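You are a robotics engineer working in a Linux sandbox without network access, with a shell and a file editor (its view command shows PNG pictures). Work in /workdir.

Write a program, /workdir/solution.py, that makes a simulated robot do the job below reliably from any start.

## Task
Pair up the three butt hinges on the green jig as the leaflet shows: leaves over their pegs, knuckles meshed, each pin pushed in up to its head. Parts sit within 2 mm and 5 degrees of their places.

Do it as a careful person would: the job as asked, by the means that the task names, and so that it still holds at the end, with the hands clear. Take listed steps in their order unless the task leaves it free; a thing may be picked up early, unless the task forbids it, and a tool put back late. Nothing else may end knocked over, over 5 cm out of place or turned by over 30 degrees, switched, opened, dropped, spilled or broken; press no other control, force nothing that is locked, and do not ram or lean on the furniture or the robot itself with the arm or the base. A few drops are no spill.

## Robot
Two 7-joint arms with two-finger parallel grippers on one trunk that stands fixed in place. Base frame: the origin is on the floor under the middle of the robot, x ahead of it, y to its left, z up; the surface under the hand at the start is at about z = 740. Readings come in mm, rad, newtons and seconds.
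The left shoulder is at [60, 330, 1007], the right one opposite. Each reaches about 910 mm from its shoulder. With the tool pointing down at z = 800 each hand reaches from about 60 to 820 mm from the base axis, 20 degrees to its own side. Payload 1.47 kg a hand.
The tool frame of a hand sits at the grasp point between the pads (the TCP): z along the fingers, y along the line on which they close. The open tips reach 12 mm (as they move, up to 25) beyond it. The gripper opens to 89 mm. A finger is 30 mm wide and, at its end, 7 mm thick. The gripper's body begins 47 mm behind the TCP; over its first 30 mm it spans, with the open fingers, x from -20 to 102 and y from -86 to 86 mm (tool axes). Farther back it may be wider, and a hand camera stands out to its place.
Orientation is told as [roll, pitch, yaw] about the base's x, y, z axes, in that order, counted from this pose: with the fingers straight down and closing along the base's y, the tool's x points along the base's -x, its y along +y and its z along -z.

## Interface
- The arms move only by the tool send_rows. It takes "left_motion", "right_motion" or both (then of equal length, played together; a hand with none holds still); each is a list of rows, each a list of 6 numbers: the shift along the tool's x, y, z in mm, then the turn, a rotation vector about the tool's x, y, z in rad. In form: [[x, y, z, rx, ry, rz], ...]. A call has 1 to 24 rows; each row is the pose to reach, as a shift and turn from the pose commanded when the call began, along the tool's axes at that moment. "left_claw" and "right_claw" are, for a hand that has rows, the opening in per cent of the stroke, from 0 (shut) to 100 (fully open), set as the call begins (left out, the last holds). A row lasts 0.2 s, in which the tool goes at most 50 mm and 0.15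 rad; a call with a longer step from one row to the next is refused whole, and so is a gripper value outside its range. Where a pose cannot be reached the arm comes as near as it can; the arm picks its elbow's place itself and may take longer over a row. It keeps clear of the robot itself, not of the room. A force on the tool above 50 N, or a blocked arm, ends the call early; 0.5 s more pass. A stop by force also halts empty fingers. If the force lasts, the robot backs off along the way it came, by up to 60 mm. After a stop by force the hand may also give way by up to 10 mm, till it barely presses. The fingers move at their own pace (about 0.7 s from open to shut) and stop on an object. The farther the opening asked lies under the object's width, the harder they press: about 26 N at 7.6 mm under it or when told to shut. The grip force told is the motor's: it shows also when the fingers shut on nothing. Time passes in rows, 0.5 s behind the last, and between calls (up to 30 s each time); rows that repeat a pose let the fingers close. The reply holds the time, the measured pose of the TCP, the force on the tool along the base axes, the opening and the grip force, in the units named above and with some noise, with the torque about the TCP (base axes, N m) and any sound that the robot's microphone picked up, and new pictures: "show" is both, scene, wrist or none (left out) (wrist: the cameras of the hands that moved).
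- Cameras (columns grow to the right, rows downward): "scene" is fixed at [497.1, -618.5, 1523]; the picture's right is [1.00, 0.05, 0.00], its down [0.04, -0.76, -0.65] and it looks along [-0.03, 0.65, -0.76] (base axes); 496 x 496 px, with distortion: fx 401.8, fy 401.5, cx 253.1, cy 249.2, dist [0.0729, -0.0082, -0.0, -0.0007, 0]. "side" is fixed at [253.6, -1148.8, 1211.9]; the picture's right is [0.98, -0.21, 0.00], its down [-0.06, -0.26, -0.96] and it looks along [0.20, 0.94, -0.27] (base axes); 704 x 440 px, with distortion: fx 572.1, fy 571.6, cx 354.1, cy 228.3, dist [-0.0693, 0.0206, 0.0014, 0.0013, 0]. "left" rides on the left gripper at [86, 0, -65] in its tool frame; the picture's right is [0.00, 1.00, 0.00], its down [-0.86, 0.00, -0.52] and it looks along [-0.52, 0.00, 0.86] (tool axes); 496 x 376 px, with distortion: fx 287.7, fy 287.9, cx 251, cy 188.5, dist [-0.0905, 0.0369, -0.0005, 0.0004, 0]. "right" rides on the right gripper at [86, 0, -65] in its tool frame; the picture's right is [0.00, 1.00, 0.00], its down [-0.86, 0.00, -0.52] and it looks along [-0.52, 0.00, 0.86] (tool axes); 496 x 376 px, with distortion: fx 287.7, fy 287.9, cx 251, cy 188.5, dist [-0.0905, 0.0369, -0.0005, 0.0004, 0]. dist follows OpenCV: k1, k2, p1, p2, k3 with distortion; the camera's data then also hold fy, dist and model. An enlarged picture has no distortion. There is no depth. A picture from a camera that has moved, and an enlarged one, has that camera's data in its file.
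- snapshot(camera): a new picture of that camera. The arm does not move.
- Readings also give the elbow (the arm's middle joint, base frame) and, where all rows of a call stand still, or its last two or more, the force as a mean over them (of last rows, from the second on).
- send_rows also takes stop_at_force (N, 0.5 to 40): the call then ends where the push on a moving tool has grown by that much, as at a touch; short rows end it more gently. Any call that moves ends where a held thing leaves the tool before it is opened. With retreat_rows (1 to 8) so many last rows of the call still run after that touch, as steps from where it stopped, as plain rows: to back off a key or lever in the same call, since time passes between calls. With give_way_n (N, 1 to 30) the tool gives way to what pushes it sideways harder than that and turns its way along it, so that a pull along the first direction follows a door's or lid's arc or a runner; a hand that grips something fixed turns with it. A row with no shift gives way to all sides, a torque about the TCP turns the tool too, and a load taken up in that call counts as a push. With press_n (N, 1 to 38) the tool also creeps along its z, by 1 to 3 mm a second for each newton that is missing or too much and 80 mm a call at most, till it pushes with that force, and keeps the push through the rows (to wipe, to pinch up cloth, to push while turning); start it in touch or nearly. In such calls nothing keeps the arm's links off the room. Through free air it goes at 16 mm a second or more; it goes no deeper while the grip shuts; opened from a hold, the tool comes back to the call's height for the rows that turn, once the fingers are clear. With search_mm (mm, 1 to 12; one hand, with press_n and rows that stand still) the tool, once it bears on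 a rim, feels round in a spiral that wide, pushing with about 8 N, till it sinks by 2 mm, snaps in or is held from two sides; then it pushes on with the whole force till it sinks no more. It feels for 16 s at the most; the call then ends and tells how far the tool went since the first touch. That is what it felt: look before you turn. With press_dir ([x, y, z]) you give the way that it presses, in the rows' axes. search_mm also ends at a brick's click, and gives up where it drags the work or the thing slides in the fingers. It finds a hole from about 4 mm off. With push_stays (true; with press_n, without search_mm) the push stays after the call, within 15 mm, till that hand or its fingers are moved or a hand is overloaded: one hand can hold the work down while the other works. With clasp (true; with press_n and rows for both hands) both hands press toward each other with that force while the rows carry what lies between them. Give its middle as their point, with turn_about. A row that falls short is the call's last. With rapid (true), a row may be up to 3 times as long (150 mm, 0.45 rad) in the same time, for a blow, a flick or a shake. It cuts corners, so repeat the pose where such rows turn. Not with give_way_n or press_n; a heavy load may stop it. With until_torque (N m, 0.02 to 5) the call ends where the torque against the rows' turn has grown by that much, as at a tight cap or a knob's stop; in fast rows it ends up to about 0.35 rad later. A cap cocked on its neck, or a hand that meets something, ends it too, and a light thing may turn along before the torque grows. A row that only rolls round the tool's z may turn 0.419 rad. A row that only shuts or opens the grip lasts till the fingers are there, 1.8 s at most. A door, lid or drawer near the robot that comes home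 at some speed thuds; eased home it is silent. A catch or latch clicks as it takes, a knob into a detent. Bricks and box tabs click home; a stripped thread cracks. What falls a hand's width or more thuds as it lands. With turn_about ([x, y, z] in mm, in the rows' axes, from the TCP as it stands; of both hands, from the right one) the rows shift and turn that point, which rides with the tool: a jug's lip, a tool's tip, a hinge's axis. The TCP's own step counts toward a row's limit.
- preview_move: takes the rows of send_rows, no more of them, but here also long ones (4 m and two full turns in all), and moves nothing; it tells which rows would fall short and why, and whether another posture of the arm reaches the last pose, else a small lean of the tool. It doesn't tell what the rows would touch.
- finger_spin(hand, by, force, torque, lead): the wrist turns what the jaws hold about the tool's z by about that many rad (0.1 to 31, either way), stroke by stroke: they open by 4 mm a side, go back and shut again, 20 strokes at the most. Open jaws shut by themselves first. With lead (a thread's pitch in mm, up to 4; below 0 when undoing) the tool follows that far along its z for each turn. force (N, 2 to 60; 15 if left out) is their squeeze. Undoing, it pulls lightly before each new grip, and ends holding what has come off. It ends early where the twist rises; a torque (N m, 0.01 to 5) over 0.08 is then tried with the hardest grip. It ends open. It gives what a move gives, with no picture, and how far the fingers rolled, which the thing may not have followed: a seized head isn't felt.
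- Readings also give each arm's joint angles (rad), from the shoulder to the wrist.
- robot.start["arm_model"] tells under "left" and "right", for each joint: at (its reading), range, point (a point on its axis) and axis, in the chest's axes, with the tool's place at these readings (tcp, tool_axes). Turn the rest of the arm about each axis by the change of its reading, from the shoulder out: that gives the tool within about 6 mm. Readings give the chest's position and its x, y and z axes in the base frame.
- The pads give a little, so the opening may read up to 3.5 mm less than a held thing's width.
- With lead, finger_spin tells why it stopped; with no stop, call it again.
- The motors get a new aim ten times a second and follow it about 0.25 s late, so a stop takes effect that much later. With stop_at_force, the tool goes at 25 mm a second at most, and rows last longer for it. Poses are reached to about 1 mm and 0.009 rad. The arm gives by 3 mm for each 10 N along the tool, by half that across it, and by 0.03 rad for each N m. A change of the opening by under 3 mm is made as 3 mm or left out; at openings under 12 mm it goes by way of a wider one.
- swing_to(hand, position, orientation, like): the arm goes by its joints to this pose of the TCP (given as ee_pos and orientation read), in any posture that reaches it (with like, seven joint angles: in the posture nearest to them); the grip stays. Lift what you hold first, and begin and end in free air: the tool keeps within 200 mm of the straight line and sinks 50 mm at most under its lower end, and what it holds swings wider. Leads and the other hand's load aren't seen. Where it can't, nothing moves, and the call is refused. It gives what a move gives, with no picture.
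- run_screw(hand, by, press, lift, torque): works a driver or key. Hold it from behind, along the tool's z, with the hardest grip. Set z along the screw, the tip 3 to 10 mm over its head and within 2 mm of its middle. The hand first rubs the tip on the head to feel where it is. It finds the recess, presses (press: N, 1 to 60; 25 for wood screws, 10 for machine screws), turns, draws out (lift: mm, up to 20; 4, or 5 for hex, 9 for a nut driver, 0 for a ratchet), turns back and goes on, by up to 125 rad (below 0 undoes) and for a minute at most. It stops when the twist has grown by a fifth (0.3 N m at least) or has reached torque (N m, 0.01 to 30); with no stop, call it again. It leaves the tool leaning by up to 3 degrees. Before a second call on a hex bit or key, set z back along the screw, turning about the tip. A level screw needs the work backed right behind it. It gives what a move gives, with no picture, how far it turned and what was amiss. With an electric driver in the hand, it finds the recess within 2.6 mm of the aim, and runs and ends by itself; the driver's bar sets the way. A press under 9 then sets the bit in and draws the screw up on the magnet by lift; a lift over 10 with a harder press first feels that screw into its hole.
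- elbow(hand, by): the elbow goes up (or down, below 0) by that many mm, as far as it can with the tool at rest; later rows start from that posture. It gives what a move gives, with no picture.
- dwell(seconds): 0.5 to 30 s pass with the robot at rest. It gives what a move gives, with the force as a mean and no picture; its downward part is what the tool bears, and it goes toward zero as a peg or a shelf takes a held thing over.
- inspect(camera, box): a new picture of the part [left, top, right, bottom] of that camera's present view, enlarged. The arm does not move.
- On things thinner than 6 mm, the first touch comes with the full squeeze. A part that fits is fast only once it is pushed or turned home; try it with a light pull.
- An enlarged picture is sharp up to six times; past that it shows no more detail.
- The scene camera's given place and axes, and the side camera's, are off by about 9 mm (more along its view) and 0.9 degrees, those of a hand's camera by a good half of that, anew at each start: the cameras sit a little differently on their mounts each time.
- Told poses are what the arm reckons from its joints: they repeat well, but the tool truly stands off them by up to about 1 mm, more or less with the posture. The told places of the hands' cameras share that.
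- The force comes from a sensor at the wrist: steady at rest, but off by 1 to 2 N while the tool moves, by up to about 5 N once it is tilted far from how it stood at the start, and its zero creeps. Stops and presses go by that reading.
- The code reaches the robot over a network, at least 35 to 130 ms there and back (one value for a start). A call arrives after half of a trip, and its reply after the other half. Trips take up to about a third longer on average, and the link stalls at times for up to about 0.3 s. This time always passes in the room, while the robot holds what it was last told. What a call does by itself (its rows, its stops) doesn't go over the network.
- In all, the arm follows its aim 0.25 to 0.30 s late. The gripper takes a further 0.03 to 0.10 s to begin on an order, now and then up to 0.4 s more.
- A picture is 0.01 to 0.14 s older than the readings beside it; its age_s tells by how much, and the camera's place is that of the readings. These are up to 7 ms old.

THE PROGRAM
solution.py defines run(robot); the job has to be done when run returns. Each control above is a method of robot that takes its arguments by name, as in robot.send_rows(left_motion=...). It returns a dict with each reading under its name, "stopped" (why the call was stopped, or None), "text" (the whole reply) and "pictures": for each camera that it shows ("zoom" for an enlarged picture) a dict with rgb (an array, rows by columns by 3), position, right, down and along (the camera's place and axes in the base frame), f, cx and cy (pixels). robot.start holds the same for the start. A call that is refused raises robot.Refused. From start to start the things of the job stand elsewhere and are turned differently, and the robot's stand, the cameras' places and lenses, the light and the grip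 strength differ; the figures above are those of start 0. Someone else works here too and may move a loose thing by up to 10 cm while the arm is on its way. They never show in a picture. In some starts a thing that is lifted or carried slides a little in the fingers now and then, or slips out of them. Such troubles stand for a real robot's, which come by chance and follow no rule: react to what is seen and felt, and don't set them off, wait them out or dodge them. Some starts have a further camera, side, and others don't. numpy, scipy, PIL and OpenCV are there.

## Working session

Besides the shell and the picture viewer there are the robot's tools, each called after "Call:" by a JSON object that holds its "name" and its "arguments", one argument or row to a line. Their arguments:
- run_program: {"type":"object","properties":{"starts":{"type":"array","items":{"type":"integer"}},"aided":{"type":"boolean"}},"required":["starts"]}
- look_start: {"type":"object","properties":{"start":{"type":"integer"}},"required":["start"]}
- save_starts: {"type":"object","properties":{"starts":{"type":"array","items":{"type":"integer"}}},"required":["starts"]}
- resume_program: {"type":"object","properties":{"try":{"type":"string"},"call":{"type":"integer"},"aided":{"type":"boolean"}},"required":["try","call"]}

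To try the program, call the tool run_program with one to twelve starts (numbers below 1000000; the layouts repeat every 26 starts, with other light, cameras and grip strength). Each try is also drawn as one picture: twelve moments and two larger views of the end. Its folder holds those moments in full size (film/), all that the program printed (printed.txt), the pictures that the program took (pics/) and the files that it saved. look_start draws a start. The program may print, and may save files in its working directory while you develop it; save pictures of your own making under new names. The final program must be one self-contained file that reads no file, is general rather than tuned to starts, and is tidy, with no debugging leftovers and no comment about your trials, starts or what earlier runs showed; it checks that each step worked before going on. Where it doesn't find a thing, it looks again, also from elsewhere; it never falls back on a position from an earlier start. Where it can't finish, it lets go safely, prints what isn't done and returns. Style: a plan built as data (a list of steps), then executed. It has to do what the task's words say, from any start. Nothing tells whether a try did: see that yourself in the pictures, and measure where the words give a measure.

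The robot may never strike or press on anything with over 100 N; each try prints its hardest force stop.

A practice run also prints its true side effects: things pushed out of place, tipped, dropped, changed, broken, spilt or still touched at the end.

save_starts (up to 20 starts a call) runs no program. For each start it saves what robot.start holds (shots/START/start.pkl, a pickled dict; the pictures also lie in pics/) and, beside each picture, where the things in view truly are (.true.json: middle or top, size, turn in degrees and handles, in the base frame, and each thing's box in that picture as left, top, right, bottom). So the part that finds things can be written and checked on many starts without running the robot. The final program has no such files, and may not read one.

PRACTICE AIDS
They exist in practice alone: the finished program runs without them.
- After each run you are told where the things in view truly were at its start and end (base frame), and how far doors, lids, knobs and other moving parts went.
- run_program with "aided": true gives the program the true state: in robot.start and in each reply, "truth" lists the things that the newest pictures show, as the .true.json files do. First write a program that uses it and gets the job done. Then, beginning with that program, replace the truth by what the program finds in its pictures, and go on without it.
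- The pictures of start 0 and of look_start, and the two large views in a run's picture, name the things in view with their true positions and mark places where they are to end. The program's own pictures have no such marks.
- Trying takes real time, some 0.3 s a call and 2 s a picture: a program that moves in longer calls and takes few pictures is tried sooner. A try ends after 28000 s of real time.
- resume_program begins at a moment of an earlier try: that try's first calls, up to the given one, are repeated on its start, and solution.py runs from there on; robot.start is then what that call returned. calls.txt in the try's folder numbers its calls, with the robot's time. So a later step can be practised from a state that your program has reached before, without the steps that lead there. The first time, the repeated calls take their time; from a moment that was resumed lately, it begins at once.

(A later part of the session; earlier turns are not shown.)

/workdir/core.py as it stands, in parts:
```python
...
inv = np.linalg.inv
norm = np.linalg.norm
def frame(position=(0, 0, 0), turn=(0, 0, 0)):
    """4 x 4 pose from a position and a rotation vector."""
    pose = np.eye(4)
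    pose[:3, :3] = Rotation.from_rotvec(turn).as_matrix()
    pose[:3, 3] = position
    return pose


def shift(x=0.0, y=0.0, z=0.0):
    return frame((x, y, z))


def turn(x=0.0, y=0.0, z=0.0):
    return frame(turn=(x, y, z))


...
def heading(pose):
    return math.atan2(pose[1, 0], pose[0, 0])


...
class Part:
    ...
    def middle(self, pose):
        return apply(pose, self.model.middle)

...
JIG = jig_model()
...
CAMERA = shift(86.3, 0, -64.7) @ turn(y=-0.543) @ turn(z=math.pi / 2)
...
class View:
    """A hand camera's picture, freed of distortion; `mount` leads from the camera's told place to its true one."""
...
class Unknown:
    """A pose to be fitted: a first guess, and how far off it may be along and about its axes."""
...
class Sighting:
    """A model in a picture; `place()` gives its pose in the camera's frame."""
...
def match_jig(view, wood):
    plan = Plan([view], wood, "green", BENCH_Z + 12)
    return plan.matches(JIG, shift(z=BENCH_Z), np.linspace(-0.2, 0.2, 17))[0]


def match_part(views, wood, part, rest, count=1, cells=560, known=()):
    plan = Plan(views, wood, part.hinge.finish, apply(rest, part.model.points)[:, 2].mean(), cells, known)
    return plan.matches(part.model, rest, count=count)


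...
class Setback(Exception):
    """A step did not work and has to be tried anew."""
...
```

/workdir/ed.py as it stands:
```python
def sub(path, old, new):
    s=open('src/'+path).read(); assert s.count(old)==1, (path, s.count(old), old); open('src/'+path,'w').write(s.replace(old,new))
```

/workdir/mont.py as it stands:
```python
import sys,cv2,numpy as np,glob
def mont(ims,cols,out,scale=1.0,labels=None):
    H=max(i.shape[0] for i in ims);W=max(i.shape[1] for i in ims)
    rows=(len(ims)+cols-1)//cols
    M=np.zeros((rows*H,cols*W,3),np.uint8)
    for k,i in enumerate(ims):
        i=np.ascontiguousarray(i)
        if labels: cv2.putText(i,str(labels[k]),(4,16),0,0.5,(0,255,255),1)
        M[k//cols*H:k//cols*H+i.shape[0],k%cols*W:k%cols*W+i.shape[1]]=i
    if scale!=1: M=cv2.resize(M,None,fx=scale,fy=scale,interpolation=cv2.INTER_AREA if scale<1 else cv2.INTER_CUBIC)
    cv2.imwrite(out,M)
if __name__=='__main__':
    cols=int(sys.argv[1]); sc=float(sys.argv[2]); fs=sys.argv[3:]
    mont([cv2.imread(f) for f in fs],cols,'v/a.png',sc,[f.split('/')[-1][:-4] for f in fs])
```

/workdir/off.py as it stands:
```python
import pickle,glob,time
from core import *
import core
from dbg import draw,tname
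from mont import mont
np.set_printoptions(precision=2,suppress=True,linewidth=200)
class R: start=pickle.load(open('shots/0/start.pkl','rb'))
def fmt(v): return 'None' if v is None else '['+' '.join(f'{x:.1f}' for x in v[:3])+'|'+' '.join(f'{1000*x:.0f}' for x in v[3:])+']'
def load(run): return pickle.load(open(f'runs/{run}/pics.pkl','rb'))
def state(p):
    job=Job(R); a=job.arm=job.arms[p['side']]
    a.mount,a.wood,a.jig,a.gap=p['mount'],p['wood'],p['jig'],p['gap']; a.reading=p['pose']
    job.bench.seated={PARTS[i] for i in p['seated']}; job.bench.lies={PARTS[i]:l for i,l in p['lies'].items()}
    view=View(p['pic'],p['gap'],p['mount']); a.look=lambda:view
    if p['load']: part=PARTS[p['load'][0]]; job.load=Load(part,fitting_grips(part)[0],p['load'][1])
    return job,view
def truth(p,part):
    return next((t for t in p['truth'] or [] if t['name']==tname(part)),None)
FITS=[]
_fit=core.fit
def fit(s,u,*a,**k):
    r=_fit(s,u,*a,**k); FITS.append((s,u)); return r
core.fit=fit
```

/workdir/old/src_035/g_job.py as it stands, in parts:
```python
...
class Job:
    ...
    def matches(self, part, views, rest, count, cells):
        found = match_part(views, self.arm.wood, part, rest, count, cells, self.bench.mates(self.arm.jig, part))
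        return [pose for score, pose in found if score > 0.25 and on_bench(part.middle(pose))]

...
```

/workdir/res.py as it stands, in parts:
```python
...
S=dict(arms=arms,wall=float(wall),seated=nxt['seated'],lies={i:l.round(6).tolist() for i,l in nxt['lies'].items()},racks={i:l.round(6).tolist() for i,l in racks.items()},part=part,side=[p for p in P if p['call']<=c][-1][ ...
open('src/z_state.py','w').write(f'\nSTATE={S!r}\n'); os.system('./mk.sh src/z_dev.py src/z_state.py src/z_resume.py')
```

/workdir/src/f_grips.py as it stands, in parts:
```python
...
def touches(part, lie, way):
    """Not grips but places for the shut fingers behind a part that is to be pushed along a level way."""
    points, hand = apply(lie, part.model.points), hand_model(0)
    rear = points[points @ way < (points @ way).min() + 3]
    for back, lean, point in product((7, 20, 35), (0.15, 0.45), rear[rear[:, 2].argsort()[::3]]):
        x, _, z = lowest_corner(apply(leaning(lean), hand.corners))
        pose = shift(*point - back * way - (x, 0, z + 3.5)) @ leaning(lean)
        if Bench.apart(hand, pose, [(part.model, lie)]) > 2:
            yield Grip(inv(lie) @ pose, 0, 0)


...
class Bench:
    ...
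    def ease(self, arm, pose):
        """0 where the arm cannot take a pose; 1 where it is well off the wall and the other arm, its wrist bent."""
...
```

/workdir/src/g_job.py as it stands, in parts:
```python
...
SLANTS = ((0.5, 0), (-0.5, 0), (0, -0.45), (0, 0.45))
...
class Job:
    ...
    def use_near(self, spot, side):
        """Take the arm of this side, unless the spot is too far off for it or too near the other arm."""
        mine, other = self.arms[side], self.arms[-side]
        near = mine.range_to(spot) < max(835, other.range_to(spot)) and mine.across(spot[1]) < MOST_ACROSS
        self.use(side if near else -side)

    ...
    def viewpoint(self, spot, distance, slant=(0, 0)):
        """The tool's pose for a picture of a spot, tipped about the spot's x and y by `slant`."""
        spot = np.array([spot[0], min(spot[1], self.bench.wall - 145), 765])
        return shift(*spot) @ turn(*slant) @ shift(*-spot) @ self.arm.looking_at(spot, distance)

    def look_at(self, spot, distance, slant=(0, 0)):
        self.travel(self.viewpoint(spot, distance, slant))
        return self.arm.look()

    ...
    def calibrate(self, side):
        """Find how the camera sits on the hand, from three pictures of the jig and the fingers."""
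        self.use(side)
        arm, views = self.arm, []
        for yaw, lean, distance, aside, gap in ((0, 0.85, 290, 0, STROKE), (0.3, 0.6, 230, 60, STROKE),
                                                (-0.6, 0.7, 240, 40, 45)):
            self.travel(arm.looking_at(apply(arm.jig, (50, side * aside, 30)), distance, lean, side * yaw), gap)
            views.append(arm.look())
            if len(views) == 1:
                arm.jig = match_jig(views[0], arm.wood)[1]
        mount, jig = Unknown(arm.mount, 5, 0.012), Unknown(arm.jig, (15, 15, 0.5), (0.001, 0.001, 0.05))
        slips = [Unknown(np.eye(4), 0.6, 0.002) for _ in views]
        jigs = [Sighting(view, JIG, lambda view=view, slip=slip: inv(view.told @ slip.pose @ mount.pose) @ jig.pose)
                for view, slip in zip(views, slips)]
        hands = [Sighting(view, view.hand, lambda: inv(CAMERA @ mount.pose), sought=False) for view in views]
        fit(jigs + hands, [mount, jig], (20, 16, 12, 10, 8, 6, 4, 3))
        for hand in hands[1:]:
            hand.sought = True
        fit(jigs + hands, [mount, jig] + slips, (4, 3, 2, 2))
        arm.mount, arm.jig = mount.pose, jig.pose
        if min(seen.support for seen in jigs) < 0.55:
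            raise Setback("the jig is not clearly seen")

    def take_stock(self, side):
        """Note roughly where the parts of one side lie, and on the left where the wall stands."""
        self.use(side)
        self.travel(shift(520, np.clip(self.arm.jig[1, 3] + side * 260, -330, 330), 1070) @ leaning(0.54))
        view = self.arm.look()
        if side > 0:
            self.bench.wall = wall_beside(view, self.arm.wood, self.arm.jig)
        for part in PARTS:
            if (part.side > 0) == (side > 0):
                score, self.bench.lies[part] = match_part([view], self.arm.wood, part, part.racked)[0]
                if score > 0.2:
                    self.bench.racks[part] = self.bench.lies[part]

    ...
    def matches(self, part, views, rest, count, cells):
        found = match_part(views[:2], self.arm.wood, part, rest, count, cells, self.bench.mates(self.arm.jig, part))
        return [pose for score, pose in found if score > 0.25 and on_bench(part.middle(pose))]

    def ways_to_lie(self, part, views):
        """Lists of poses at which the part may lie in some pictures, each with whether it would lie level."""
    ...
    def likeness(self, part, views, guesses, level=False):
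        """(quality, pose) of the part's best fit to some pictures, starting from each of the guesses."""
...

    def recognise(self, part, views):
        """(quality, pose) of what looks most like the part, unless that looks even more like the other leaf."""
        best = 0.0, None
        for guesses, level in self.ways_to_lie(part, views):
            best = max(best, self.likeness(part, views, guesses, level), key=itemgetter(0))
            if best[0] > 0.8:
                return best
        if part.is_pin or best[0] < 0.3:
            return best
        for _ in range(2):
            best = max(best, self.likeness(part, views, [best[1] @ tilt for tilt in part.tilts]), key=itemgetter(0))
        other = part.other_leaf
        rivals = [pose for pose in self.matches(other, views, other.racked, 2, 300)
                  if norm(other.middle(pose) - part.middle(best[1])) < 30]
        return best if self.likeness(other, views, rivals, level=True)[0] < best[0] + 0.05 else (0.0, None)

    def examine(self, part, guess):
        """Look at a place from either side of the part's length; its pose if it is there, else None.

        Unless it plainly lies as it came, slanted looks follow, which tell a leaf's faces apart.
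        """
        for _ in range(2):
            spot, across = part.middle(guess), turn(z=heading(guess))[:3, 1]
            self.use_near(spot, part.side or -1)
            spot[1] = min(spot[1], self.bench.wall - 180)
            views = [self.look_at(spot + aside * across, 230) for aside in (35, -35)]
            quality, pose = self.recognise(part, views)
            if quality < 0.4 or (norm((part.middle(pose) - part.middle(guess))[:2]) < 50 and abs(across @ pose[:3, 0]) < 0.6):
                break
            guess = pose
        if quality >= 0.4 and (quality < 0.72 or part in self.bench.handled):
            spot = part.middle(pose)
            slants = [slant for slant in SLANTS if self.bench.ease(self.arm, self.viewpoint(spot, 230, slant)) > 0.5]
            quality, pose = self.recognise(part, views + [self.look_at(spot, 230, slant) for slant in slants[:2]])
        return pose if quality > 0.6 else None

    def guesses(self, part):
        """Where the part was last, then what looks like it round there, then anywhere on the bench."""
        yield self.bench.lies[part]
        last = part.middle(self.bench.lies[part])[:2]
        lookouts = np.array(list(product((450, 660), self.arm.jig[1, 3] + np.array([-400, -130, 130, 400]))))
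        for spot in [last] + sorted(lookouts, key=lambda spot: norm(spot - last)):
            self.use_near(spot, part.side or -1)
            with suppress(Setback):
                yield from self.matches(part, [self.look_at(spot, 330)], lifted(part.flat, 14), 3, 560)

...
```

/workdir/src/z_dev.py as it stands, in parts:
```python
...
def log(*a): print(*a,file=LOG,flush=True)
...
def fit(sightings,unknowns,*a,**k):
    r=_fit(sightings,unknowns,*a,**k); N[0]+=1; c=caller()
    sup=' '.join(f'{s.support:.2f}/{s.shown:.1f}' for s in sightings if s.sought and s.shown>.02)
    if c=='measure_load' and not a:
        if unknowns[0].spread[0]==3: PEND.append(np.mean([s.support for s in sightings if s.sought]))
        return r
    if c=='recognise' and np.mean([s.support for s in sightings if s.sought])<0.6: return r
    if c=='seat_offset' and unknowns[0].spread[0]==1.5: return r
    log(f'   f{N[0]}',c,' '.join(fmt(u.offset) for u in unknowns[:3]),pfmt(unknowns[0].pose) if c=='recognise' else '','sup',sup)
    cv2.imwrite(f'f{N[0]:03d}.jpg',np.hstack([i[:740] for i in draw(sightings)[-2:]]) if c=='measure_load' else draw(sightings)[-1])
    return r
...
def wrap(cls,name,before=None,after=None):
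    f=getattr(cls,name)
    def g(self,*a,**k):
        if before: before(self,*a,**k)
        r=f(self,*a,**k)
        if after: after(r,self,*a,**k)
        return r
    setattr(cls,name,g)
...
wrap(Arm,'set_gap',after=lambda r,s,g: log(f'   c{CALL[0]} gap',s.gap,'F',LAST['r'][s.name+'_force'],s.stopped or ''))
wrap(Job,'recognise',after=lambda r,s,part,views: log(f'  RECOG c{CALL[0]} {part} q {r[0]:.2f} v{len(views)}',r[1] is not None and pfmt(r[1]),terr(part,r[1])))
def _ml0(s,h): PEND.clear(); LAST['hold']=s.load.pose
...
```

Call:
{"name": "run_program", "arguments": {
  "starts": [27,29,31,34,35,36],
  "aided": true
}}

```text
start 27: the program ran to its end; ended at 3213 s after 1177 calls; force stops 0; side effects: none; picture: runs/039_start27/film.png
truly, at the start (base frame, mm): steel three-knuckle leaf middle [543.0, 152.0, 768.0], turned 82.0 degrees; steel two-knuckle leaf middle [578.0, -256.0, 768.0], turned -123.0 degrees; steel button-head pin middle [745.0, -251.0, 765.0], turned -90.0 degrees; brass three-knuckle leaf middle [564.0, 294.0, 768.0], turned 82.0 degrees; brass two-knuckle leaf middle [539.0, -317.0, 768.0], turned -123.0 degrees; brass button-head pin middle [739.0, -301.0, 765.0], turned -90.0 degrees; black three-knuckle leaf middle [554.0, 223.0, 768.0], turned 82.0 degrees; black two-knuckle leaf middle [617.0, -196.0, 768.0], turned -123.0 degrees; black button-head pin middle [733.0, -351.0, 765.0], turned -90.0 degrees; parts board middle [578.0, -256.0, 751.0], turned -123.0 degrees; grooved roller middle [579.0, -550.0, 748.0], turned -90.0 degrees; parts board middle [554.0, 223.0, 751.0], turned -98.0 degrees; pin cradle middle [737.0, -301.0, 752.0], turned -90.0 degrees; grooved roller middle [564.0, -625.0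, 748.0], turned -90.0 degrees; grooved roller middle [649.0, -595.0, 748.0], turned -90.0 degrees
truly, at the end (base frame, mm): steel three-knuckle leaf middle [633.0, 106.0, 768.0], turned 83.0 degrees; steel two-knuckle leaf middle [578.0, -256.0, 768.0], turned -123.0 degrees; steel button-head pin middle [745.0, -251.0, 765.0], turned -90.0 degrees; brass three-knuckle leaf middle [564.0, 294.0, 768.0], turned 82.0 degrees; brass two-knuckle leaf middle [539.0, -317.0, 768.0], turned -123.0 degrees; brass button-head pin middle [739.0, -301.0, 765.0], turned -90.0 degrees; black three-knuckle leaf middle [554.0, 223.0, 768.0], turned 82.0 degrees; black two-knuckle leaf middle [617.0, -196.0, 768.0], turned -123.0 degrees; black button-head pin middle [733.0, -351.0, 765.0], turned -90.0 degrees; parts board middle [554.0, 223.0, 751.0], turned -98.0 degrees; parts board middle [578.0, -256.0, 751.0], turned -123.0 degrees; grooved roller middle [579.0, -550.0, 748.0], turned -90.0 degrees; grooved roller middle [564.0, -625.0, 748.0], turned -90.0 degrees
Could not lay the steel three-knuckle leaf over its pegs: it slipped out of the fingers.
Could not lay the steel three-knuckle leaf over its pegs: it is not to be seen.
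Could not lay the steel three-knuckle leaf over its pegs: it is not to be seen.
Could not lay the steel three-knuckle leaf over its pegs: it is not to be seen.
Could not lay the steel three-knuckle leaf over its pegs: it is not to be seen.
Could not lay the steel three-knuckle leaf over its pegs: it is not to be seen.
Could not lay the steel three-knuckle leaf over its pegs: it is not to be seen.
Could not lay the steel three-knuckle leaf over its pegs: it is not to be seen.
Not done: lay the steel three-knuckle leaf over its pegs; lay the steel two-knuckle leaf over its pegs; push the steel pin in up to its head; lay the brass three-knuckle leaf over its pegs; lay the brass two-knuckle leaf over its pegs; push the brass pin in up to its head; lay the black three-knuckle leaf over its pegs; lay the black two-knuckle leaf over its pegs; push the black pin in up to its head; inspect the steel hinge; inspect the brass hinge

start 29: the program ran to its end; ended at 1405 s after 939 calls; force stops 0; side effects: none; picture: runs/039_start29/film.png
truly, at the start (base frame, mm): steel three-knuckle leaf middle [472.0, 322.0, 768.0], turned 53.0 degrees; steel two-knuckle leaf middle [422.0, -161.0, 768.0], turned -107.0 degrees; steel button-head pin middle [701.0, -157.0, 765.0], turned -84.0 degrees; brass three-knuckle leaf middle [559.0, 437.0, 768.0], turned 53.0 degrees; brass two-knuckle leaf middle [402.0, -230.0, 768.0], turned -107.0 degrees; brass button-head pin middle [701.0, -208.0, 765.0], turned -84.0 degrees; black three-knuckle leaf middle [515.0, 380.0, 768.0], turned 53.0 degrees; black two-knuckle leaf middle [443.0, -92.0, 768.0], turned -107.0 degrees; black button-head pin middle [700.0, -258.0, 765.0], turned -84.0 degrees; brass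 wire guide middle [509.0, -685.0, 756.0], turned -90.0 degrees; grooved roller middle [519.0, -600.0, 748.0], turned -90.0 degrees; brass wire guide middle [509.0, -780.0, 756.0], turned -90.0 degrees; grooved roller middle [514.0, -525.0, 748.0], turned -90.0 degrees; grooved roller middle [604.0, -575.0, 748.0], turned -90.0 degrees; grooved roller middle [599.0, -495.0, 748.0], turned -90.0 degrees; grooved roller middle [529.0, -450.0, 748.0], turned -90.0 degrees
truly, at the end (base frame, mm): steel three-knuckle leaf middle [664.0, 204.0, 780.0], turned 90.0 degrees; steel two-knuckle leaf middle [664.0, 172.0, 780.0], turned -90.0 degrees; steel button-head pin middle [590.0, 94.0, 767.0], turned -84.0 degrees; brass three-knuckle leaf middle [559.0, 437.0, 768.0], turned 53.0 degrees; brass two-knuckle leaf middle [402.0, -230.0, 768.0], turned -107.0 degrees; brass button-head pin middle [701.0, -208.0, 765.0], turned -84.0 degrees; black three-knuckle leaf middle [515.0, 380.0, 768.0], turned 53.0 degrees; black two-knuckle leaf middle [443.0, -91.0, 768.0], turned -109.0 degrees; black button-head pin middle [700.0, -258.0, 765.0], turned -84.0 degrees; parts board middle [422.0, -161.0, 751.0], turned -107.0 degrees; parts board middle [515.0, 380.0, 751.0], turned -127.0 degrees; grooved roller middle [529.0, -450.0, 748.0], turned -90.0 degrees; grooved roller middle [514.0, -525.0, 748.0], turned -90.0 degrees; pin cradle middle [699.0, -207.0, 752.0], turned -84.0 degrees; grooved roller middle [599.0, -495.0, 748.0], turned -90.0 degrees
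Could not lay the steel three-knuckle leaf over its pegs: it slipped out of the fingers.
Could not lay the steel two-knuckle leaf over its pegs: it slipped out of the fingers.
Could not push the steel pin in up to its head: it slipped out of the fingers.
Could not push the steel pin in up to its head: it is not to be seen.
Could not push the steel pin in up to its head: it is not to be seen.
Could not push the steel pin in up to its head: it is not to be seen.
Could not push the steel pin in up to its head: it is not to be seen.
Could not push the steel pin in up to its head: it is not to be seen.
Could not push the steel pin in up to its head: it is not to be seen.
Could not push the steel pin in up to its head: it is not to be seen.
Not done: push the steel pin in up to its head; lay the brass three-knuckle leaf over its pegs; lay the brass two-knuckle leaf over its pegs; push the brass pin in up to its head; lay the black three-knuckle leaf over its pegs; lay the black two-knuckle leaf over its pegs; push the black pin in up to its head; inspect the steel hinge; inspect the brass hinge

start 31: the program ran to its end; ended at 1975 s after 808 calls; force stops 0; side effects: none; picture: runs/039_start31/film.png
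truly, at the start (base frame, mm): steel three-knuckle leaf middle [700.0, 321.0, 768.0], turned 70.0 degrees; steel two-knuckle leaf middle [600.0, -262.0, 768.0], turned -66.0 degrees; steel button-head pin middle [754.0, -176.0, 765.0], turned -90.0 degrees; brass three-knuckle leaf middle [749.0, 457.0, 768.0], turned 70.0 degrees; brass two-knuckle leaf middle [630.0, -328.0, 768.0], turned -66.0 degrees; brass button-head pin middle [749.0, -226.0, 765.0], turned -90.0 degrees; black three-knuckle leaf middle [724.0, 389.0, 768.0], turned 70.0 degrees; black two-knuckle leaf middle [571.0, -197.0, 768.0], turned -66.0 degrees; black button-head pin middle [743.0, -276.0, 765.0], turned -90.0 degrees; parts board middle [600.0, -262.0, 751.0], turned -66.0 degrees
truly, at the end (base frame, mm): steel three-knuckle leaf middle [764.0, 154.0, 780.0], turned 90.0 degrees; steel two-knuckle leaf middle [764.0, 122.0, 780.0], turned -90.0 degrees; steel button-head pin middle [757.0, 138.0, 780.0], turned -90.0 degrees; brass three-knuckle leaf middle [758.0, 54.0, 780.0], turned 90.0 degrees; brass two-knuckle leaf middle [758.0, 25.0, 780.0], turned -90.0 degrees; brass button-head pin middle [752.0, 40.0, 780.0], turned -90.0 degrees; black three-knuckle leaf middle [748.0, -10.0, 752.0], turned -89.0 degrees; black two-knuckle leaf middle [571.0, -197.0, 768.0], turned -66.0 degrees; black button-head pin middle [743.0, -276.0, 765.0], turned -89.0 degrees; parts board middle [600.0, -262.0, 751.0], turned -66.0 degrees; grooved roller middle [629.0, -500.0, 748.0], turned -90.0 degrees
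Could not calibrate the left camera: the jig is not clearly seen.
Could not lay the steel two-knuckle leaf over its pegs: it slipped out of the fingers.
Could not push the steel pin in up to its head: it slipped out of the fingers.
Could not lay the brass three-knuckle leaf over its pegs: it slipped out of the fingers.
Could not lay the brass three-knuckle leaf over its pegs: it slipped out of the fingers.
Could not lay the brass two-knuckle leaf over its pegs: it slipped out of the fingers.
Could not lay the black three-knuckle leaf over its pegs: it slipped out of the fingers.
Could not lay the black three-knuckle leaf over its pegs: there is no room to grip it.
Could not lay the black three-knuckle leaf over its pegs: there is no room to grip it.
Could not lay the black three-knuckle leaf over its pegs: there is no room to grip it.
Could not lay the black three-knuckle leaf over its pegs: there is no room to grip it.
Could not lay the black three-knuckle leaf over its pegs: it is not to be seen.
Could not lay the black three-knuckle leaf over its pegs: it is not to be seen.
Could not lay the black three-knuckle leaf over its pegs: there is no room to grip it.
Not done: lay the black three-knuckle leaf over its pegs; lay the black two-knuckle leaf over its pegs; push the black pin in up to its head; inspect the steel hinge; inspect the brass hinge

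start 34: the program ran to its end; ended at 1902 s after 1333 calls; force stops 0; side effects: none; picture: runs/039_start34/film.png
truly, at the start (base frame, mm): steel three-knuckle leaf middle [697.0, 195.0, 768.0], turned 90.0 degrees; steel two-knuckle leaf middle [577.0, -351.0, 768.0], turned -75.0 degrees; steel button-head pin middle [734.0, -266.0, 765.0], turned -83.0 degrees; brass three-knuckle leaf middle [696.0, 339.0, 768.0], turned 90.0 degrees; brass two-knuckle leaf middle [596.0, -421.0, 768.0], turned -75.0 degrees; brass button-head pin middle [734.0, -317.0, 765.0], turned -83.0 degrees; black three-knuckle leaf middle [696.0, 267.0, 768.0], turned 90.0 degrees; black two-knuckle leaf middle [558.0, -282.0, 768.0], turned -75.0 degrees; black button-head pin middle [735.0, -367.0, 765.0], turned -83.0 degrees; parts board middle [577.0, -351.0, 751.0], turned -75.0 degrees; parts board middle [696.0, 267.0, 751.0], turned -90.0 degrees; pin cradle middle [732.0, -316.0, 752.0], turned -83.0 degrees
truly, at the end (base frame, mm): steel three-knuckle leaf middle [714.0, 54.0, 780.0], turned 90.0 degrees; steel two-knuckle leaf middle [714.0, 22.0, 780.0], turned -90.0 degrees; steel button-head pin middle [707.0, 38.0, 780.0], turned -90.0 degrees; brass three-knuckle leaf middle [708.0, -46.0, 780.0], turned 90.0 degrees; brass two-knuckle leaf middle [708.0, -74.0, 780.0], turned -90.0 degrees; brass button-head pin middle [701.0, -60.0, 780.0], turned -90.0 degrees; black three-knuckle leaf middle [702.0, -145.0, 780.0], turned 90.0 degrees; black two-knuckle leaf middle [702.0, -171.0, 780.0], turned -90.0 degrees; black button-head pin middle [682.0, -333.0, 758.0], turned -104.0 degrees; parts board middle [577.0, -351.0, 751.0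], turned -75.0 degrees; grooved roller middle [579.0, -600.0, 748.0], turned -90.0 degrees; parts board middle [696.0, 267.0, 751.0], turned -90.0 degrees; grooved roller middle [564.0, -675.0, 748.0], turned -90.0 degrees
Could not lay the steel three-knuckle leaf over its pegs: it slipped out of the fingers.
Could not push the steel pin in up to its head: it slipped out of the fingers.
Could not lay the brass three-knuckle leaf over its pegs: it slipped out of the fingers.
Could not lay the brass two-knuckle leaf over its pegs: it slipped out of the fingers.
Could not lay the black three-knuckle leaf over its pegs: it slipped out of the fingers.
Could not push the black pin in up to its head: it slipped out of the fingers.
Could not push the black pin in up to its head: it is not to be seen.
Could not push the black pin in up to its head: it is not to be seen.
Could not push the black pin in up to its head: it is not to be seen.
Could not push the black pin in up to its head: it is not to be seen.
Could not push the black pin in up to its head: it is not to be seen.
Could not push the black pin in up to its head: it is not to be seen.
Could not push the black pin in up to its head: it is not to be seen.
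Not done: push the black pin in up to its head; inspect the steel hinge; inspect the brass hinge

start 35: the program ran to its end; ended at 1403 s after 924 calls; force stops 0; side effects: none; picture: runs/039_start35/film.png
truly, at the start (base frame, mm): steel three-knuckle leaf middle [607.0, 228.0, 768.0], turned 113.0 degrees; steel two-knuckle leaf middle [573.0, -202.0, 768.0], turned -122.0 degrees; steel button-head pin middle [744.0, -193.0, 765.0], turned -84.0 degrees; brass three-knuckle leaf middle [550.0, 360.0, 768.0], turned 113.0 degrees; brass two-knuckle leaf middle [535.0, -262.0, 768.0], turned -122.0 degrees; brass button-head pin middle [743.0, -243.0, 765.0], turned -84.0 degrees; black three-knuckle leaf middle [578.0, 294.0, 768.0], turned 113.0 degrees; black two-knuckle leaf middle [612.0, -141.0, 768.0], turned -122.0 degrees; black button-head pin middle [742.0, -293.0, 765.0], turned -84.0 degrees; parts board middle [578.0, 294.0, 751.0], turned -67.0 degrees; grooved roller middle [564.0, -575.0, 748.0], turned -90.0 degrees; grooved roller middle [569.0, -650.0, 748.0], turned -90.0 degrees; brass wire guide middle [559.0, -735.0, 756.0], turned -90.0 degrees; grooved roller middle [579.0, -500.0, 748.0], turned -90.0 degrees; brass wire guide middle [559.0, -830.0, 756.0], turned -90.0 degrees; grooved roller middle [654.0, -625.0, 748.0], turned -90.0 degrees
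truly, at the end (base frame, mm): steel three-knuckle leaf middle [714.0, 154.0, 780.0], turned 90.0 degrees; steel two-knuckle leaf middle [714.0, 122.0, 780.0], turned -90.0 degrees; steel button-head pin middle [651.0, -58.0, 770.0], turned -96.0 degrees; brass three-knuckle leaf middle [550.0, 360.0, 768.0], turned 113.0 degrees; brass two-knuckle leaf middle [535.0, -262.0, 768.0], turned -122.0 degrees; brass button-head pin middle [743.0, -243.0, 765.0], turned -84.0 degrees; black three-knuckle leaf middle [578.0, 294.0, 768.0], turned 113.0 degrees; black two-knuckle leaf middle [612.0, -141.0, 768.0], turned -122.0 degrees; black button-head pin middle [742.0, -293.0, 765.0], turned -84.0 degrees; parts board middle [578.0, 294.0, 751.0], turned -67.0 degrees; parts board middle [573.0, -202.0, 751.0], turned -122.0 degrees; grooved roller middle [579.0, -500.0, 748.0], turned -90.0 degrees; grooved roller middle [564.0, -575.0, 748.0], turned -90.0 degrees
Could not lay the steel three-knuckle leaf over its pegs: it slipped out of the fingers.
Could not lay the steel two-knuckle leaf over its pegs: it slipped out of the fingers.
Could not lay the steel two-knuckle leaf over its pegs: the fingers met something.
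Could not push the steel pin in up to its head: it slipped out of the fingers.
Could not push the steel pin in up to its head: it is not to be seen.
Could not push the steel pin in up to its head: it is not to be seen.
Could not push the steel pin in up to its head: it is not to be seen.
Could not push the steel pin in up to its head: it is not to be seen.
Could not push the steel pin in up to its head: it is not to be seen.
Could not push the steel pin in up to its head: it is not to be seen.
Could not push the steel pin in up to its head: it is not to be seen.
Not done: push the steel pin in up to its head; lay the brass three-knuckle leaf over its pegs; lay the brass two-knuckle leaf over its pegs; push the brass pin in up to its head; lay the black three-knuckle leaf over its pegs; lay the black two-knuckle leaf over its pegs; push the black pin in up to its head; inspect the steel hinge; inspect the brass hinge

start 36: the program ran to its end; ended at 1338 s after 747 calls; force stops 0; side effects: none; picture: runs/039_start36/film.png
truly, at the start (base frame, mm): steel three-knuckle leaf middle [481.0, 74.0, 768.0], turned 109.0 degrees; steel two-knuckle leaf middle [485.0, -192.0, 768.0], turned -100.0 degrees; steel button-head pin middle [662.0, -246.0, 765.0], turned -85.0 degrees; brass three-knuckle leaf middle [435.0, 211.0, 768.0], turned 109.0 degrees; brass two-knuckle leaf middle [472.0, -263.0, 768.0], turned -100.0 degrees; brass button-head pin middle [660.0, -297.0, 765.0], turned -85.0 degrees; black three-knuckle leaf middle [458.0, 142.0, 768.0], turned 109.0 degrees; black two-knuckle leaf middle [499.0, -121.0, 768.0], turned -100.0 degrees; black button-head pin middle [658.0, -347.0, 765.0], turned -85.0 degrees; parts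 board middle [485.0, -192.0, 751.0], turned -100.0 degrees; parts board middle [458.0, 142.0, 751.0], turned -71.0 degrees; pin cradle middle [658.0, -296.0, 752.0], turned -85.0 degrees; grooved roller middle [529.0, -550.0, 748.0], turned -90.0 degrees
truly, at the end (base frame, mm): steel three-knuckle leaf middle [664.0, 104.0, 780.0], turned 90.0 degrees; steel two-knuckle leaf middle [664.0, 72.0, 780.0], turned -90.0 degrees; steel button-head pin middle [657.0, 88.0, 780.0], turned 90.0 degrees; brass three-knuckle leaf middle [658.0, 4.0, 780.0], turned 90.0 degrees; brass two-knuckle leaf middle [658.0, -25.0, 780.0], turned -90.0 degrees; brass button-head pin middle [652.0, -10.0, 780.0], turned -90.0 degrees; black three-knuckle leaf middle [652.0, -95.0, 780.0], turned 91.0 degrees; black two-knuckle leaf middle [652.0, -121.0, 780.0], turned -90.0 degrees; black button-head pin middle [646.0, -108.0, 780.0], turned 91.0 degrees; parts board middle [485.0, -192.0, 751.0], turned -100.0 degrees; parts board middle [458.0, 142.0, 751.0], turned -71.0 degrees; grooved roller middle [529.0, -550.0, 748.0], turned -90.0 degrees; pin cradle middle [658.0, -297.0, 752.0], turned -85.0 degrees; grooved roller middle [514.0, -625.0, 748.0], turned -90.0 degrees; grooved roller middle [599.0, -595.0, 748.0], turned -90.0 degrees
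Could not lay the steel three-knuckle leaf over its pegs: it slipped out of the fingers.
Could not lay the steel two-knuckle leaf over its pegs: it slipped out of the fingers.
Could not push the steel pin in up to its head: it slipped out of the fingers.
Could not push the steel pin in up to its head: it slipped out of the fingers.
Could not lay the brass three-knuckle leaf over its pegs: it slipped out of the fingers.
Could not lay the brass two-knuckle leaf over its pegs: it slipped out of the fingers.
Could not push the brass pin in up to its head: it slipped out of the fingers.
Could not lay the black three-knuckle leaf over its pegs: it slipped out of the fingers.
Could not lay the black three-knuckle leaf over its pegs: it slipped out of the fingers.
Could not lay the black two-knuckle leaf over its pegs: it slipped out of the fingers.
Could not lay the black two-knuckle leaf over its pegs: it slipped out of the fingers.
Could not lay the black two-knuckle leaf over its pegs: it slipped out of the fingers.
Could not push the black pin in up to its head: it slipped out of the fingers.
All three hinges are paired up.
```

```bash
cd /workdir; for r in 27 29 34 35; do echo "# $r"; grep -h "INJECT\|SLIDE\|RECOG" runs/039_start$r/dev.txt | awk '/INJECT/{buf=""; n=0} {if(n<6) buf=buf "\n" $0; n++} END{print buf}' | cut -c1-150; done; grep -h -A12 "INJECT.*black" runs/039_start31/dev.txt | grep "SLIDE\|RECOG\|INJECT" | cut -c1-150;  grep -h "RECOG.*black" runs/039_start31/dev.txt | head -4 | cut -c1-150; grep -B8 -A3 "SETBACK.*calib" runs/039_start31/dev.txt | cut -c1-200
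```

```text
# 27

SETBACK INJECT mid steel three-knuckle leaf at [639. 125. 808.]
   SLIDE c46 lower_leaf steel three-knuckle leaf [ -4.7 -19.4 -41. ] tilt 0 -> 26 at [633.0, 106.0, 768.0] gap 58.9
  RECOG c55 steel three-knuckle leaf q 0.79 v2 (634 90 760 h-9 p25 r5) truth-est [-0.6  0.4  1. ] yaw 2 tilt 26
  RECOG c62 steel three-knuckle leaf q 0.36 v4 (595 97 743 h-14 p12 r4) truth-est [36.2 -6.1 17.5] yaw 7 tilt 26
  RECOG c72 steel three-knuckle leaf q 0.82 v2 (634 90 759 h-9 p24 r6) truth-est [-0.6  0.6  1.6] yaw 2 tilt 26
  RECOG c79 steel three-knuckle leaf q 0.37 v4 (628 92 778 h-10 p1 r3) truth-est [  2.4  -1.  -17.1] yaw 3 tilt 26
# 29

SETBACK INJECT mid steel pin at [588.  92. 809.]
   SLIDE c136 enter_pin steel button-head pin [  1.1   0.4 -40.5] tilt 10 -> 25 at [590.0, 94.0, 767.0] gap 26.7
  RECOG c145 steel pin q 0.90 v2 (550 91 753 h3 p22 r0) truth-est [ 0.1  0.8 -2.5] yaw 3 tilt 25
  RECOG c152 steel pin q 0.27 v4 (554 88 784 h5 p1 r0) truth-est [ -6.8   1.9 -17.9] yaw 1 tilt 25
  RECOG c162 steel pin q 0.90 v2 (550 92 752 h2 p22 r0) truth-est [-0.2  0.6 -0.6] yaw 4 tilt 25
  RECOG c169 steel pin q 0.26 v4 (554 88 784 h5 p1 r0) truth-est [ -7.3   2.  -18.1] yaw 1 tilt 25
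# 34

SETBACK INJECT mid black pin at [ 710. -326.  808.]
   SLIDE c471 enter_pin black button-head pin [-27.4  -7.2 -50. ] tilt 12 -> 28 at [682.0, -333.0, 758.0] gap 26.8
  RECOG c480 black pin q 0.91 v2 (653 -330 751 h-7 p16 r0) truth-est [-0.7  0.4 -1.2] yaw -7 tilt 28
  RECOG c487 black pin q 0.55 v4 (653 -329 750 h-6 p4 r-0) truth-est [-1.9 -0.4  5.6] yaw -8 tilt 28
  RECOG c497 black pin q 0.95 v2 (653 -330 751 h-7 p16 r-0) truth-est [-0.3  0.5 -1.8] yaw -7 tilt 28
  RECOG c504 black pin q 0.55 v4 (653 -330 751 h-5 p2 r-0) truth-est [-2.1 -0.6  5.3] yaw -9 tilt 28
# 35

SETBACK INJECT mid steel pin at [687. -67. 809.]
   SLIDE c224 enter_pin steel button-head pin [-35.9   8.9 -37. ] tilt 10 -> 39 at [651.0, -58.0, 770.0] gap 26.8
  RECOG c233 steel pin q 0.91 v2 (613 -64 752 h8 p26 r-0) truth-est [-0.2  0.5 -1.3] yaw -14 tilt 39
  RECOG c240 steel pin q 0.24 v4 (690 -52 787 h-166 p-2 r-0) truth-est [  3.    4.8 -15.4] yaw 160 tilt 39
  RECOG c250 steel pin q 0.42 v2 (802 132 768 h-80 p-6 r-0) truth-est [-158.6 -147.5    7.1] yaw 74 tilt 39
  RECOG c258 steel pin q 0.00 v2 False 
SETBACK INJECT mid black three-knuckle leaf at [750.   3. 808.]
   SLIDE c428 lower_leaf black three-knuckle leaf [ -2.2 -16.2 -56.8] tilt 0 -> 164 at [748.0, -10.0, 752.0] gap 52.4
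  RECOG c418 black three-knuckle leaf q 0.90 v2 (720 376 763 h-19 p-0 r-0) truth-est [-0.3  0.4 -0.8] yaw -1 tilt 0
  RECOG c437 black three-knuckle leaf q 0.68 v2 (747 1 763 h-0 p-1 r-174) truth-est [ 0.7  1.4 -3.5] yaw -179 tilt 164
  RECOG c444 black three-knuckle leaf q 0.61 v4 (748 1 761 h0 p-0 r-170) truth-est [ 0.3  1.  -0.7] yaw -179 tilt 164
  RECOG c451 black three-knuckle leaf q 0.75 v2 (747 0 762 h1 p0 r-164) truth-est [ 0.3  0.4 -0.1] yaw 180 tilt 164
  STOCK steel pin True truth-est [0.3 1.7 0. ] yaw 0 tilt 11
  STOCK brass two-knuckle leaf True truth-est [0.3 0.2 0. ] yaw -1 tilt 0
  STOCK brass pin True truth-est [1.  1.5 0. ] yaw 0 tilt 11
  STOCK black two-knuckle leaf True truth-est [ 2.3 -0.7  0. ] yaw -1 tilt 0
  STOCK black pin True truth-est [3.5 1.3 0. ] yaw 0 tilt 11
== calibrate the left camera call 17 t 25.4
   f3 calibrate [7.7 -15.1 -6.1|-61 -20 24] [-2.4 3.0 0.1|-2 -0 -14]  sup 0.28/1.0 0.27/1.0 0.36/0.9
   f4 calibrate [7.7 -13.4 -7.8|-46 -23 23] [-0.4 3.8 0.1|-0 0 -14] [0.2 0.2 1.1|-1 1 1]  sup 0.39/1.0 0.52/1.0 0.45/0.9 0.14/0.7 0.24/0.9
SETBACK c27 calibrate the left camera : Setback the jig is not clearly seen
== calibrate the left camera call 27 t 45.2
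   f5 calibrate [-5.5 13.0 -2.6|46 21 -25] [0.6 -5.1 -0.0|-1 0 29]  sup 0.82/1.0 0.87/0.9 0.91/0.9
   f6 calibrate [-5.7 13.3 -2.6|44 19 -27] [0.1 -4.6 -0.1|0 1 30] [-0.2 -0.2 0.2|1 1 -0]  sup 0.88/1.0 0.89/0.9 0.93/0.9 0.52/0.9 0.52/1.0
```

```bash
cd /workdir; cat > t20.py <<'EOF'
# calibration from the saved pictures, with several schedules
from off import *
import sys,multiprocessing as mp
cv2.setNumThreads(1)
def cal(pics,sched,spread=(5,0.012)):
    views=[View(p['pic'],p['gap'],np.eye(4)) for p in pics]
    j0=match_jig(views[0],pics[0]['wood'])[1]
    mount, jig = Unknown(np.eye(4), *spread), Unknown(j0, (15, 15, 0.5), (0.001, 0.001, 0.05))
    slips = [Unknown(np.eye(4), 0.6, 0.002) for _ in views]
    jigs = [Sighting(view, JIG, lambda view=view, slip=slip: inv(view.told @ slip.pose @ mount.pose) @ jig.pose) for view, slip in zip(views, slips)]
    hands = [Sighting(view, view.hand, lambda: inv(CAMERA @ mount.pose), sought=False) for view in views]
    for k,radii in sched:
        fit(jigs[:k] + hands, [mount, jig] , radii) if k>0 else fit(jigs[:1]+hands,[jig],radii)
    for hand in hands[1:]: hand.sought = True
    fit(jigs + hands, [mount, jig] + slips, (4, 3, 2, 2))
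    return round(float(min(s.support for s in jigs)),2),mount.offset
S=[[(3,(20,16,12,10,8,6,4,3))],[(0,(10,8,6)),(3,(16,12,10,8,6,4,3))],[(1,(10,8,6,4)),(3,(16,12,10,8,6,4,3))],[(3,(12,10,8,8,6,6,4,3))],[(0,(10,8,6)),(3,(20,16,12,10,8,6,4,3))]]
def one(run):
    P=[p for p in load(run) if p['who']=='calibrate'][:6]; out=[]
    for pics in (P[:3],P[3:6]):
        if len(pics)==3 and 'wood' in pics[0]: r=[cal(pics,s) for s in S]; out.append((run,[x[0] for x in r],max(r,key=lambda x:x[0])[1]))
    return out
runs=[f.split('/')[1] for f in sorted(glob.glob('runs/*/pics.pkl')) if int(f[5:8])>=18]
runs=list({r.split('_')[1]:r for r in runs if int(r[:3]) not in (31,32,33,34,36,37,38)}.values())
with mp.Pool(2) as p: R=sum(p.map(one,runs,1),[])
for run,s,m in R:
    if min(s)<0.7: print(run,s,fmt(m))
print(len(R),np.std([m for _,_,m in R],axis=0)*[1,1,1,1000,1000,1000])
EOF
export OMP_NUM_THREADS=1 OPENBLAS_NUM_THREADS=1; time python t20.py
```

```text
039_start31 [0.39, 0.87, 0.88, 0.87, 0.88] [1.6 0.6 -10.8|3 -2 -0]
38 [2.86 2.98 5.58 5.48 4.53 5.37]
real	1m14.679s
user	2m17.533s
sys	0m2.991s
```

```bash
cd /workdir; python - <<'EOF'
s=open('t20.py').read()
s=s.replace("def cal(pics,sched,spread=(5,0.012)):","def cal(pics,sched,m0,spread=(5,0.012)):").replace("View(p['pic'],p['gap'],np.eye(4))","View(p['pic'],p['gap'],m0)").replace("Unknown(np.eye(4), *spread)","Unknown(m0, *spread)")
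s=s.replace("r=[cal(pics,s) for s in S]; out.append((run,[x[0] for x in r],max(r,key=lambda x:x[0])[1]))","""
            for k in range(2):
                rng=np.random.default_rng(k+pics[0]['call']+100*int(run.split('start')[1])); m0=frame(rng.normal(size=3)*(4,4,7),rng.normal(size=3)*0.007)
                r=[cal(pics,s,m0) for s in S]; out.append((run,[x[0] for x in r],max(r,key=lambda x:x[0])[1]))""")
s=s.replace("[(0,(10,8,6)),(3,(20,16,12,10,8,6,4,3))]]","[(1,(10,8,6,4)),(2,(16,12,10,8,6)),(3,(12,10,8,6,4,3))]]")
open('t20.py','w').write(s)
EOF
export OMP_NUM_THREADS=1 OPENBLAS_NUM_THREADS=1; time python t20.py
```

```text
Still running in the background as job /tmp/bash_jobs.1000/bd239d65e68f (pid 7650).
```

```bash
cat /tmp/bash_jobs.1000/bd239d65e68f/stdout /tmp/bash_jobs.1000/bd239d65e68f/stderr; ps aux | grep t20 | head; free -m
```

```text
agent     7816  0.0  0.0   4320  2640 ?        S    14:56   0:00 grep t20
               total        used        free      shared  buff/cache   available
Mem:            3984        3292         776          13          79         692
Swap:              0           0           0
```

```bash
kill -- -$(cat /tmp/bash_jobs.1000/bd239d65e68f/pid); cd /workdir; sed -i 's/^    views=\[View/    FITS.clear(); views=[View/' t20.py; export OMP_NUM_THREADS=1 OPENBLAS_NUM_THREADS=1; time timeout 560 python t20.py
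```

```text
029_start5 [0.72, 0.53, 0.89, 0.32, 0.88] [2.0 0.8 16.8|-8 10 2]
029_start5 [0.29, 0.27, 0.55, 0.26, 0.29] [-1.9 -1.1 12.6|-21 39 8]
029_start1 [0.89, 0.89, 0.89, 0.42, 0.14] [-7.9 3.2 -20.0|7 -4 -11]
029_start1 [0.8, 0.8, 0.79, 0.35, 0.8] [7.8 4.8 -12.3|-2 16 -4]
035_start4 [0.53, 0.51, 0.33, 0.4, 0.85] [3.2 8.4 19.8|-5 -7 3]
030_start7 [0.74, 0.47, 0.46, 0.33, 0.74] [4.3 9.3 -20.0|2 4 8]
030_start7 [0.84, 0.84, 0.58, 0.84, 0.84] [-10.2 -11.4 6.1|-5 6 -1]
029_start10 [0.84, 0.84, 0.84, 0.29, 0.84] [3.0 -0.6 -13.6|-15 13 1]
029_start10 [0.86, 0.86, 0.84, 0.22, 0.86] [-9.2 -8.3 17.4|0 3 -2]
029_start8 [0.75, 0.75, 0.76, 0.33, 0.77] [4.7 2.5 -14.8|0 3 8]
029_start8 [0.76, 0.75, 0.77, 0.27, 0.77] [-2.6 2.2 -15.3|-6 8 17]
035_start12 [0.83, 0.83, 0.47, 0.83, 0.48] [1.3 8.4 -12.6|12 -5 12]
039_start27 [0.76, 0.76, 0.52, 0.76, 0.76] [10.1 0.3 13.8|-16 4 -6]
039_start29 [0.88, 0.88, 0.88, 0.88, 0.39] [-0.5 5.2 -10.1|14 2 4]
039_start31 [0.4, 0.88, 0.88, 0.52, 0.46] [-2.1 -2.8 -9.0|8 -3 -3]
039_start35 [0.86, 0.86, 0.53, 0.45, 0.86] [8.0 0.2 9.4|-8 3 -1]
039_start36 [0.8, 0.8, 0.8, 0.53, 0.8] [-6.1 -14.2 -11.7|-5 4 -16]
039_start36 [0.8, 0.4, 0.39, 0.38, 0.8] [-12.9 -8.5 -5.2|-3 -7 -4]
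039_start36 [0.44, 0.41, 0.86, 0.43, 0.86] [11.4 -9.2 -8.8|9 7 5]
76 [5.43 5.06 9.07 8.72 9.51 8.23]
real	3m2.821s
user	5m25.996s
sys	0m5.821s
```

```bash
cd /workdir; cat > e2.py <<'EOF'
from ed import sub
s=open('src/g_job.py').read()
a=s.index("        mount, jig = Unknown(arm.mount, 5, 0.012)"); b=s.index("    def take_stock")
s=s[:a]+"""        support, mount, jig = max((fit_mount(views, arm.mount @ shift(z=z), arm.jig) for z in (0, -10, 10)),
                                  key=itemgetter(0))
        if support < 0.6:
            raise Setback("the jig is not clearly seen")
        arm.mount, arm.jig = mount, jig

"""+s[b:]
open('src/g_job.py','w').write(s)
s=open('src/c_vision.py').read()
s+='''

def fit_mount(views, mount, jig):
    """(support, camera's mount, jig's pose) from guesses of both; all pictures but the first show the fingers well."""
    mount, jig = Unknown(mount, 5, 0.012), Unknown(jig, (15, 15, 0.5), (0.001, 0.001, 0.05))
    slips = [Unknown(np.eye(4), 0.6, 0.002) for _ in views]
    jigs = [Sighting(view, JIG, lambda view=view, slip=slip: inv(view.told @ slip.pose @ mount.pose) @ jig.pose)
            for view, slip in zip(views, slips)]
    hands = [Sighting(view, view.hand, lambda: inv(CAMERA @ mount.pose), sought=False) for view in views]
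    fit(jigs + hands, [mount, jig], (20, 16, 12, 10, 8, 6, 4, 3))
    for hand in hands[1:]:
        hand.sought = True
    fit(jigs + hands, [mount, jig] + slips, (4, 3, 2, 2))
    return min(seen.support for seen in jigs), mount.pose, jig.pose
'''
open('src/c_vision.py','w').write(s)
s=open('src/g_job.py').read()
a=s.index("    def recognise"); b=s.index("    def guesses")
s=s[:a]+'''    def recognise(self, part, views):
        """(quality, pose) of what looks most like the part in two pictures."""
        best = 0.0, None
        for guesses, level in self.ways_to_lie(part, views):
            best = max(best, self.likeness(part, views, guesses, level), key=itemgetter(0))
            if best[0] > 0.8:
                break
        return best

    def confirm(self, part, views, pose):
        """(quality, pose) after slanted looks, which tell a leaf's faces apart; none if it is the other leaf."""
        spot, other, best = part.middle(pose), part.other_leaf, (0.0, pose)
        rivals = [rival for rival in self.matches(other, views, other.racked, 2, 300)
                  if not part.is_pin and norm(other.middle(rival) - spot) < 30]
        slants = [slant for slant in SLANTS if self.bench.ease(self.arm, self.viewpoint(spot, 230, slant)) > 0.5]
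        views = views + [self.look_at(spot, 230, slant) for slant in slants[:2]]
        for _ in range(3):
            best = max(best, self.likeness(part, views, [best[1] @ tilt for tilt in part.tilts]), key=itemgetter(0))
        return best if self.likeness(other, views, rivals, level=True)[0] < best[0] + 0.05 else (0.0, None)

    def examine(self, part, guess):
        """Look at a place from either side of the part's length; its pose if it is there, else None."""
        for _ in range(2):
            spot, across = part.middle(guess), turn(z=heading(guess))[:3, 1]
            self.use_near(spot, part.side or -1)
            spot[1] = min(spot[1], self.bench.wall - 180)
            views = [self.look_at(spot + aside * across, 230) for aside in (35, -35)]
            quality, pose = self.recognise(part, views)
            if quality < 0.35:
                return None
            if norm((part.middle(pose) - part.middle(guess))[:2]) < 50 and abs(across @ pose[:3, 0]) < 0.6:
                break
            guess = pose
        if quality < 0.78 or part in self.bench.handled:
            quality, pose = self.confirm(part, views, pose)
        return pose if quality > 0.6 else None

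'''+s[b:]
s=s.replace("match_part(views[:2], ","match_part(views, ")
open('src/g_job.py','w').write(s)
sub('f_grips.py',"(0.15, 0.45), rear","(0.15, 0.45, 0.75), rear")
sub('z_dev.py',"wrap(Job,'recognise',after=lambda r,s,part,views: log(f'  RECOG c{CALL[0]} {part} q {r[0]:.2f} v{len(views)}'","for _n in ('recognise','confirm'): wrap(Job,_n,after=lambda r,s,part,views,*a: log(f'  RECOG c{CALL[0]} {part} q {r[0]:.2f} v{2+2*len(a)}'")
sub('z_dev.py',"if c=='recognise' and np.mean","if c in('recognise','confirm') and np.mean")
sub('z_dev.py',"if c=='recognise' else ''","if c in('recognise','confirm') else ''")
EOF
python e2.py; ./mk.sh; cat > t21.py <<'EOF'
from off import *
import sys,multiprocessing as mp
cv2.setNumThreads(1)
def one(run):
    P=[p for p in load(run) if p['who']=='calibrate'][:6]; out=[]
    for pics in (P[:3],P[3:6]):
        if len(pics)==3 and 'wood' in pics[0]:
            for k in range(2):
                FITS.clear(); rng=np.random.default_rng(k+pics[0]['call']+100*int(run.split('start')[1])); m0=frame(rng.normal(size=3)*(4,4,7),rng.normal(size=3)*0.007)
                views=[View(p['pic'],p['gap'],m0) for p in pics]; j0=match_jig(views[0],pics[0]['wood'])[1]
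                out.append((run,[round(float(fit_mount(views,m0@shift(z=z),j0)[0]),2) for z in (0,-10,10)]))
    return out
runs=[f.split('/')[1] for f in sorted(glob.glob('runs/*/pics.pkl')) if int(f[5:8])>=18]
runs=list({r.split('_')[1]:r for r in runs if int(r[:3]) not in (31,32,33,34,36,37,38)}.values())
with mp.Pool(2) as p: R=sum(p.map(one,runs,1),[])
print([(r,s) for r,s in R if s[0]<0.7 or max(s)<0.7],len(R),sorted(max(s) for r,s in R)[:8])
EOF
export OMP_NUM_THREADS=1 OPENBLAS_NUM_THREADS=1; time timeout 560 python t21.py
```

```text
[('029_start5', [0.29, 0.3, 0.44]), ('035_start4', [0.53, 0.47, 0.49]), ('039_start31', [0.4, 0.88, 0.31]), ('039_start36', [0.44, 0.44, 0.5])] 76 [0.44, 0.5, 0.53, 0.74, 0.75, 0.76, 0.76, 0.76]
real	1m18.794s
user	2m17.436s
sys	0m1.597s
```

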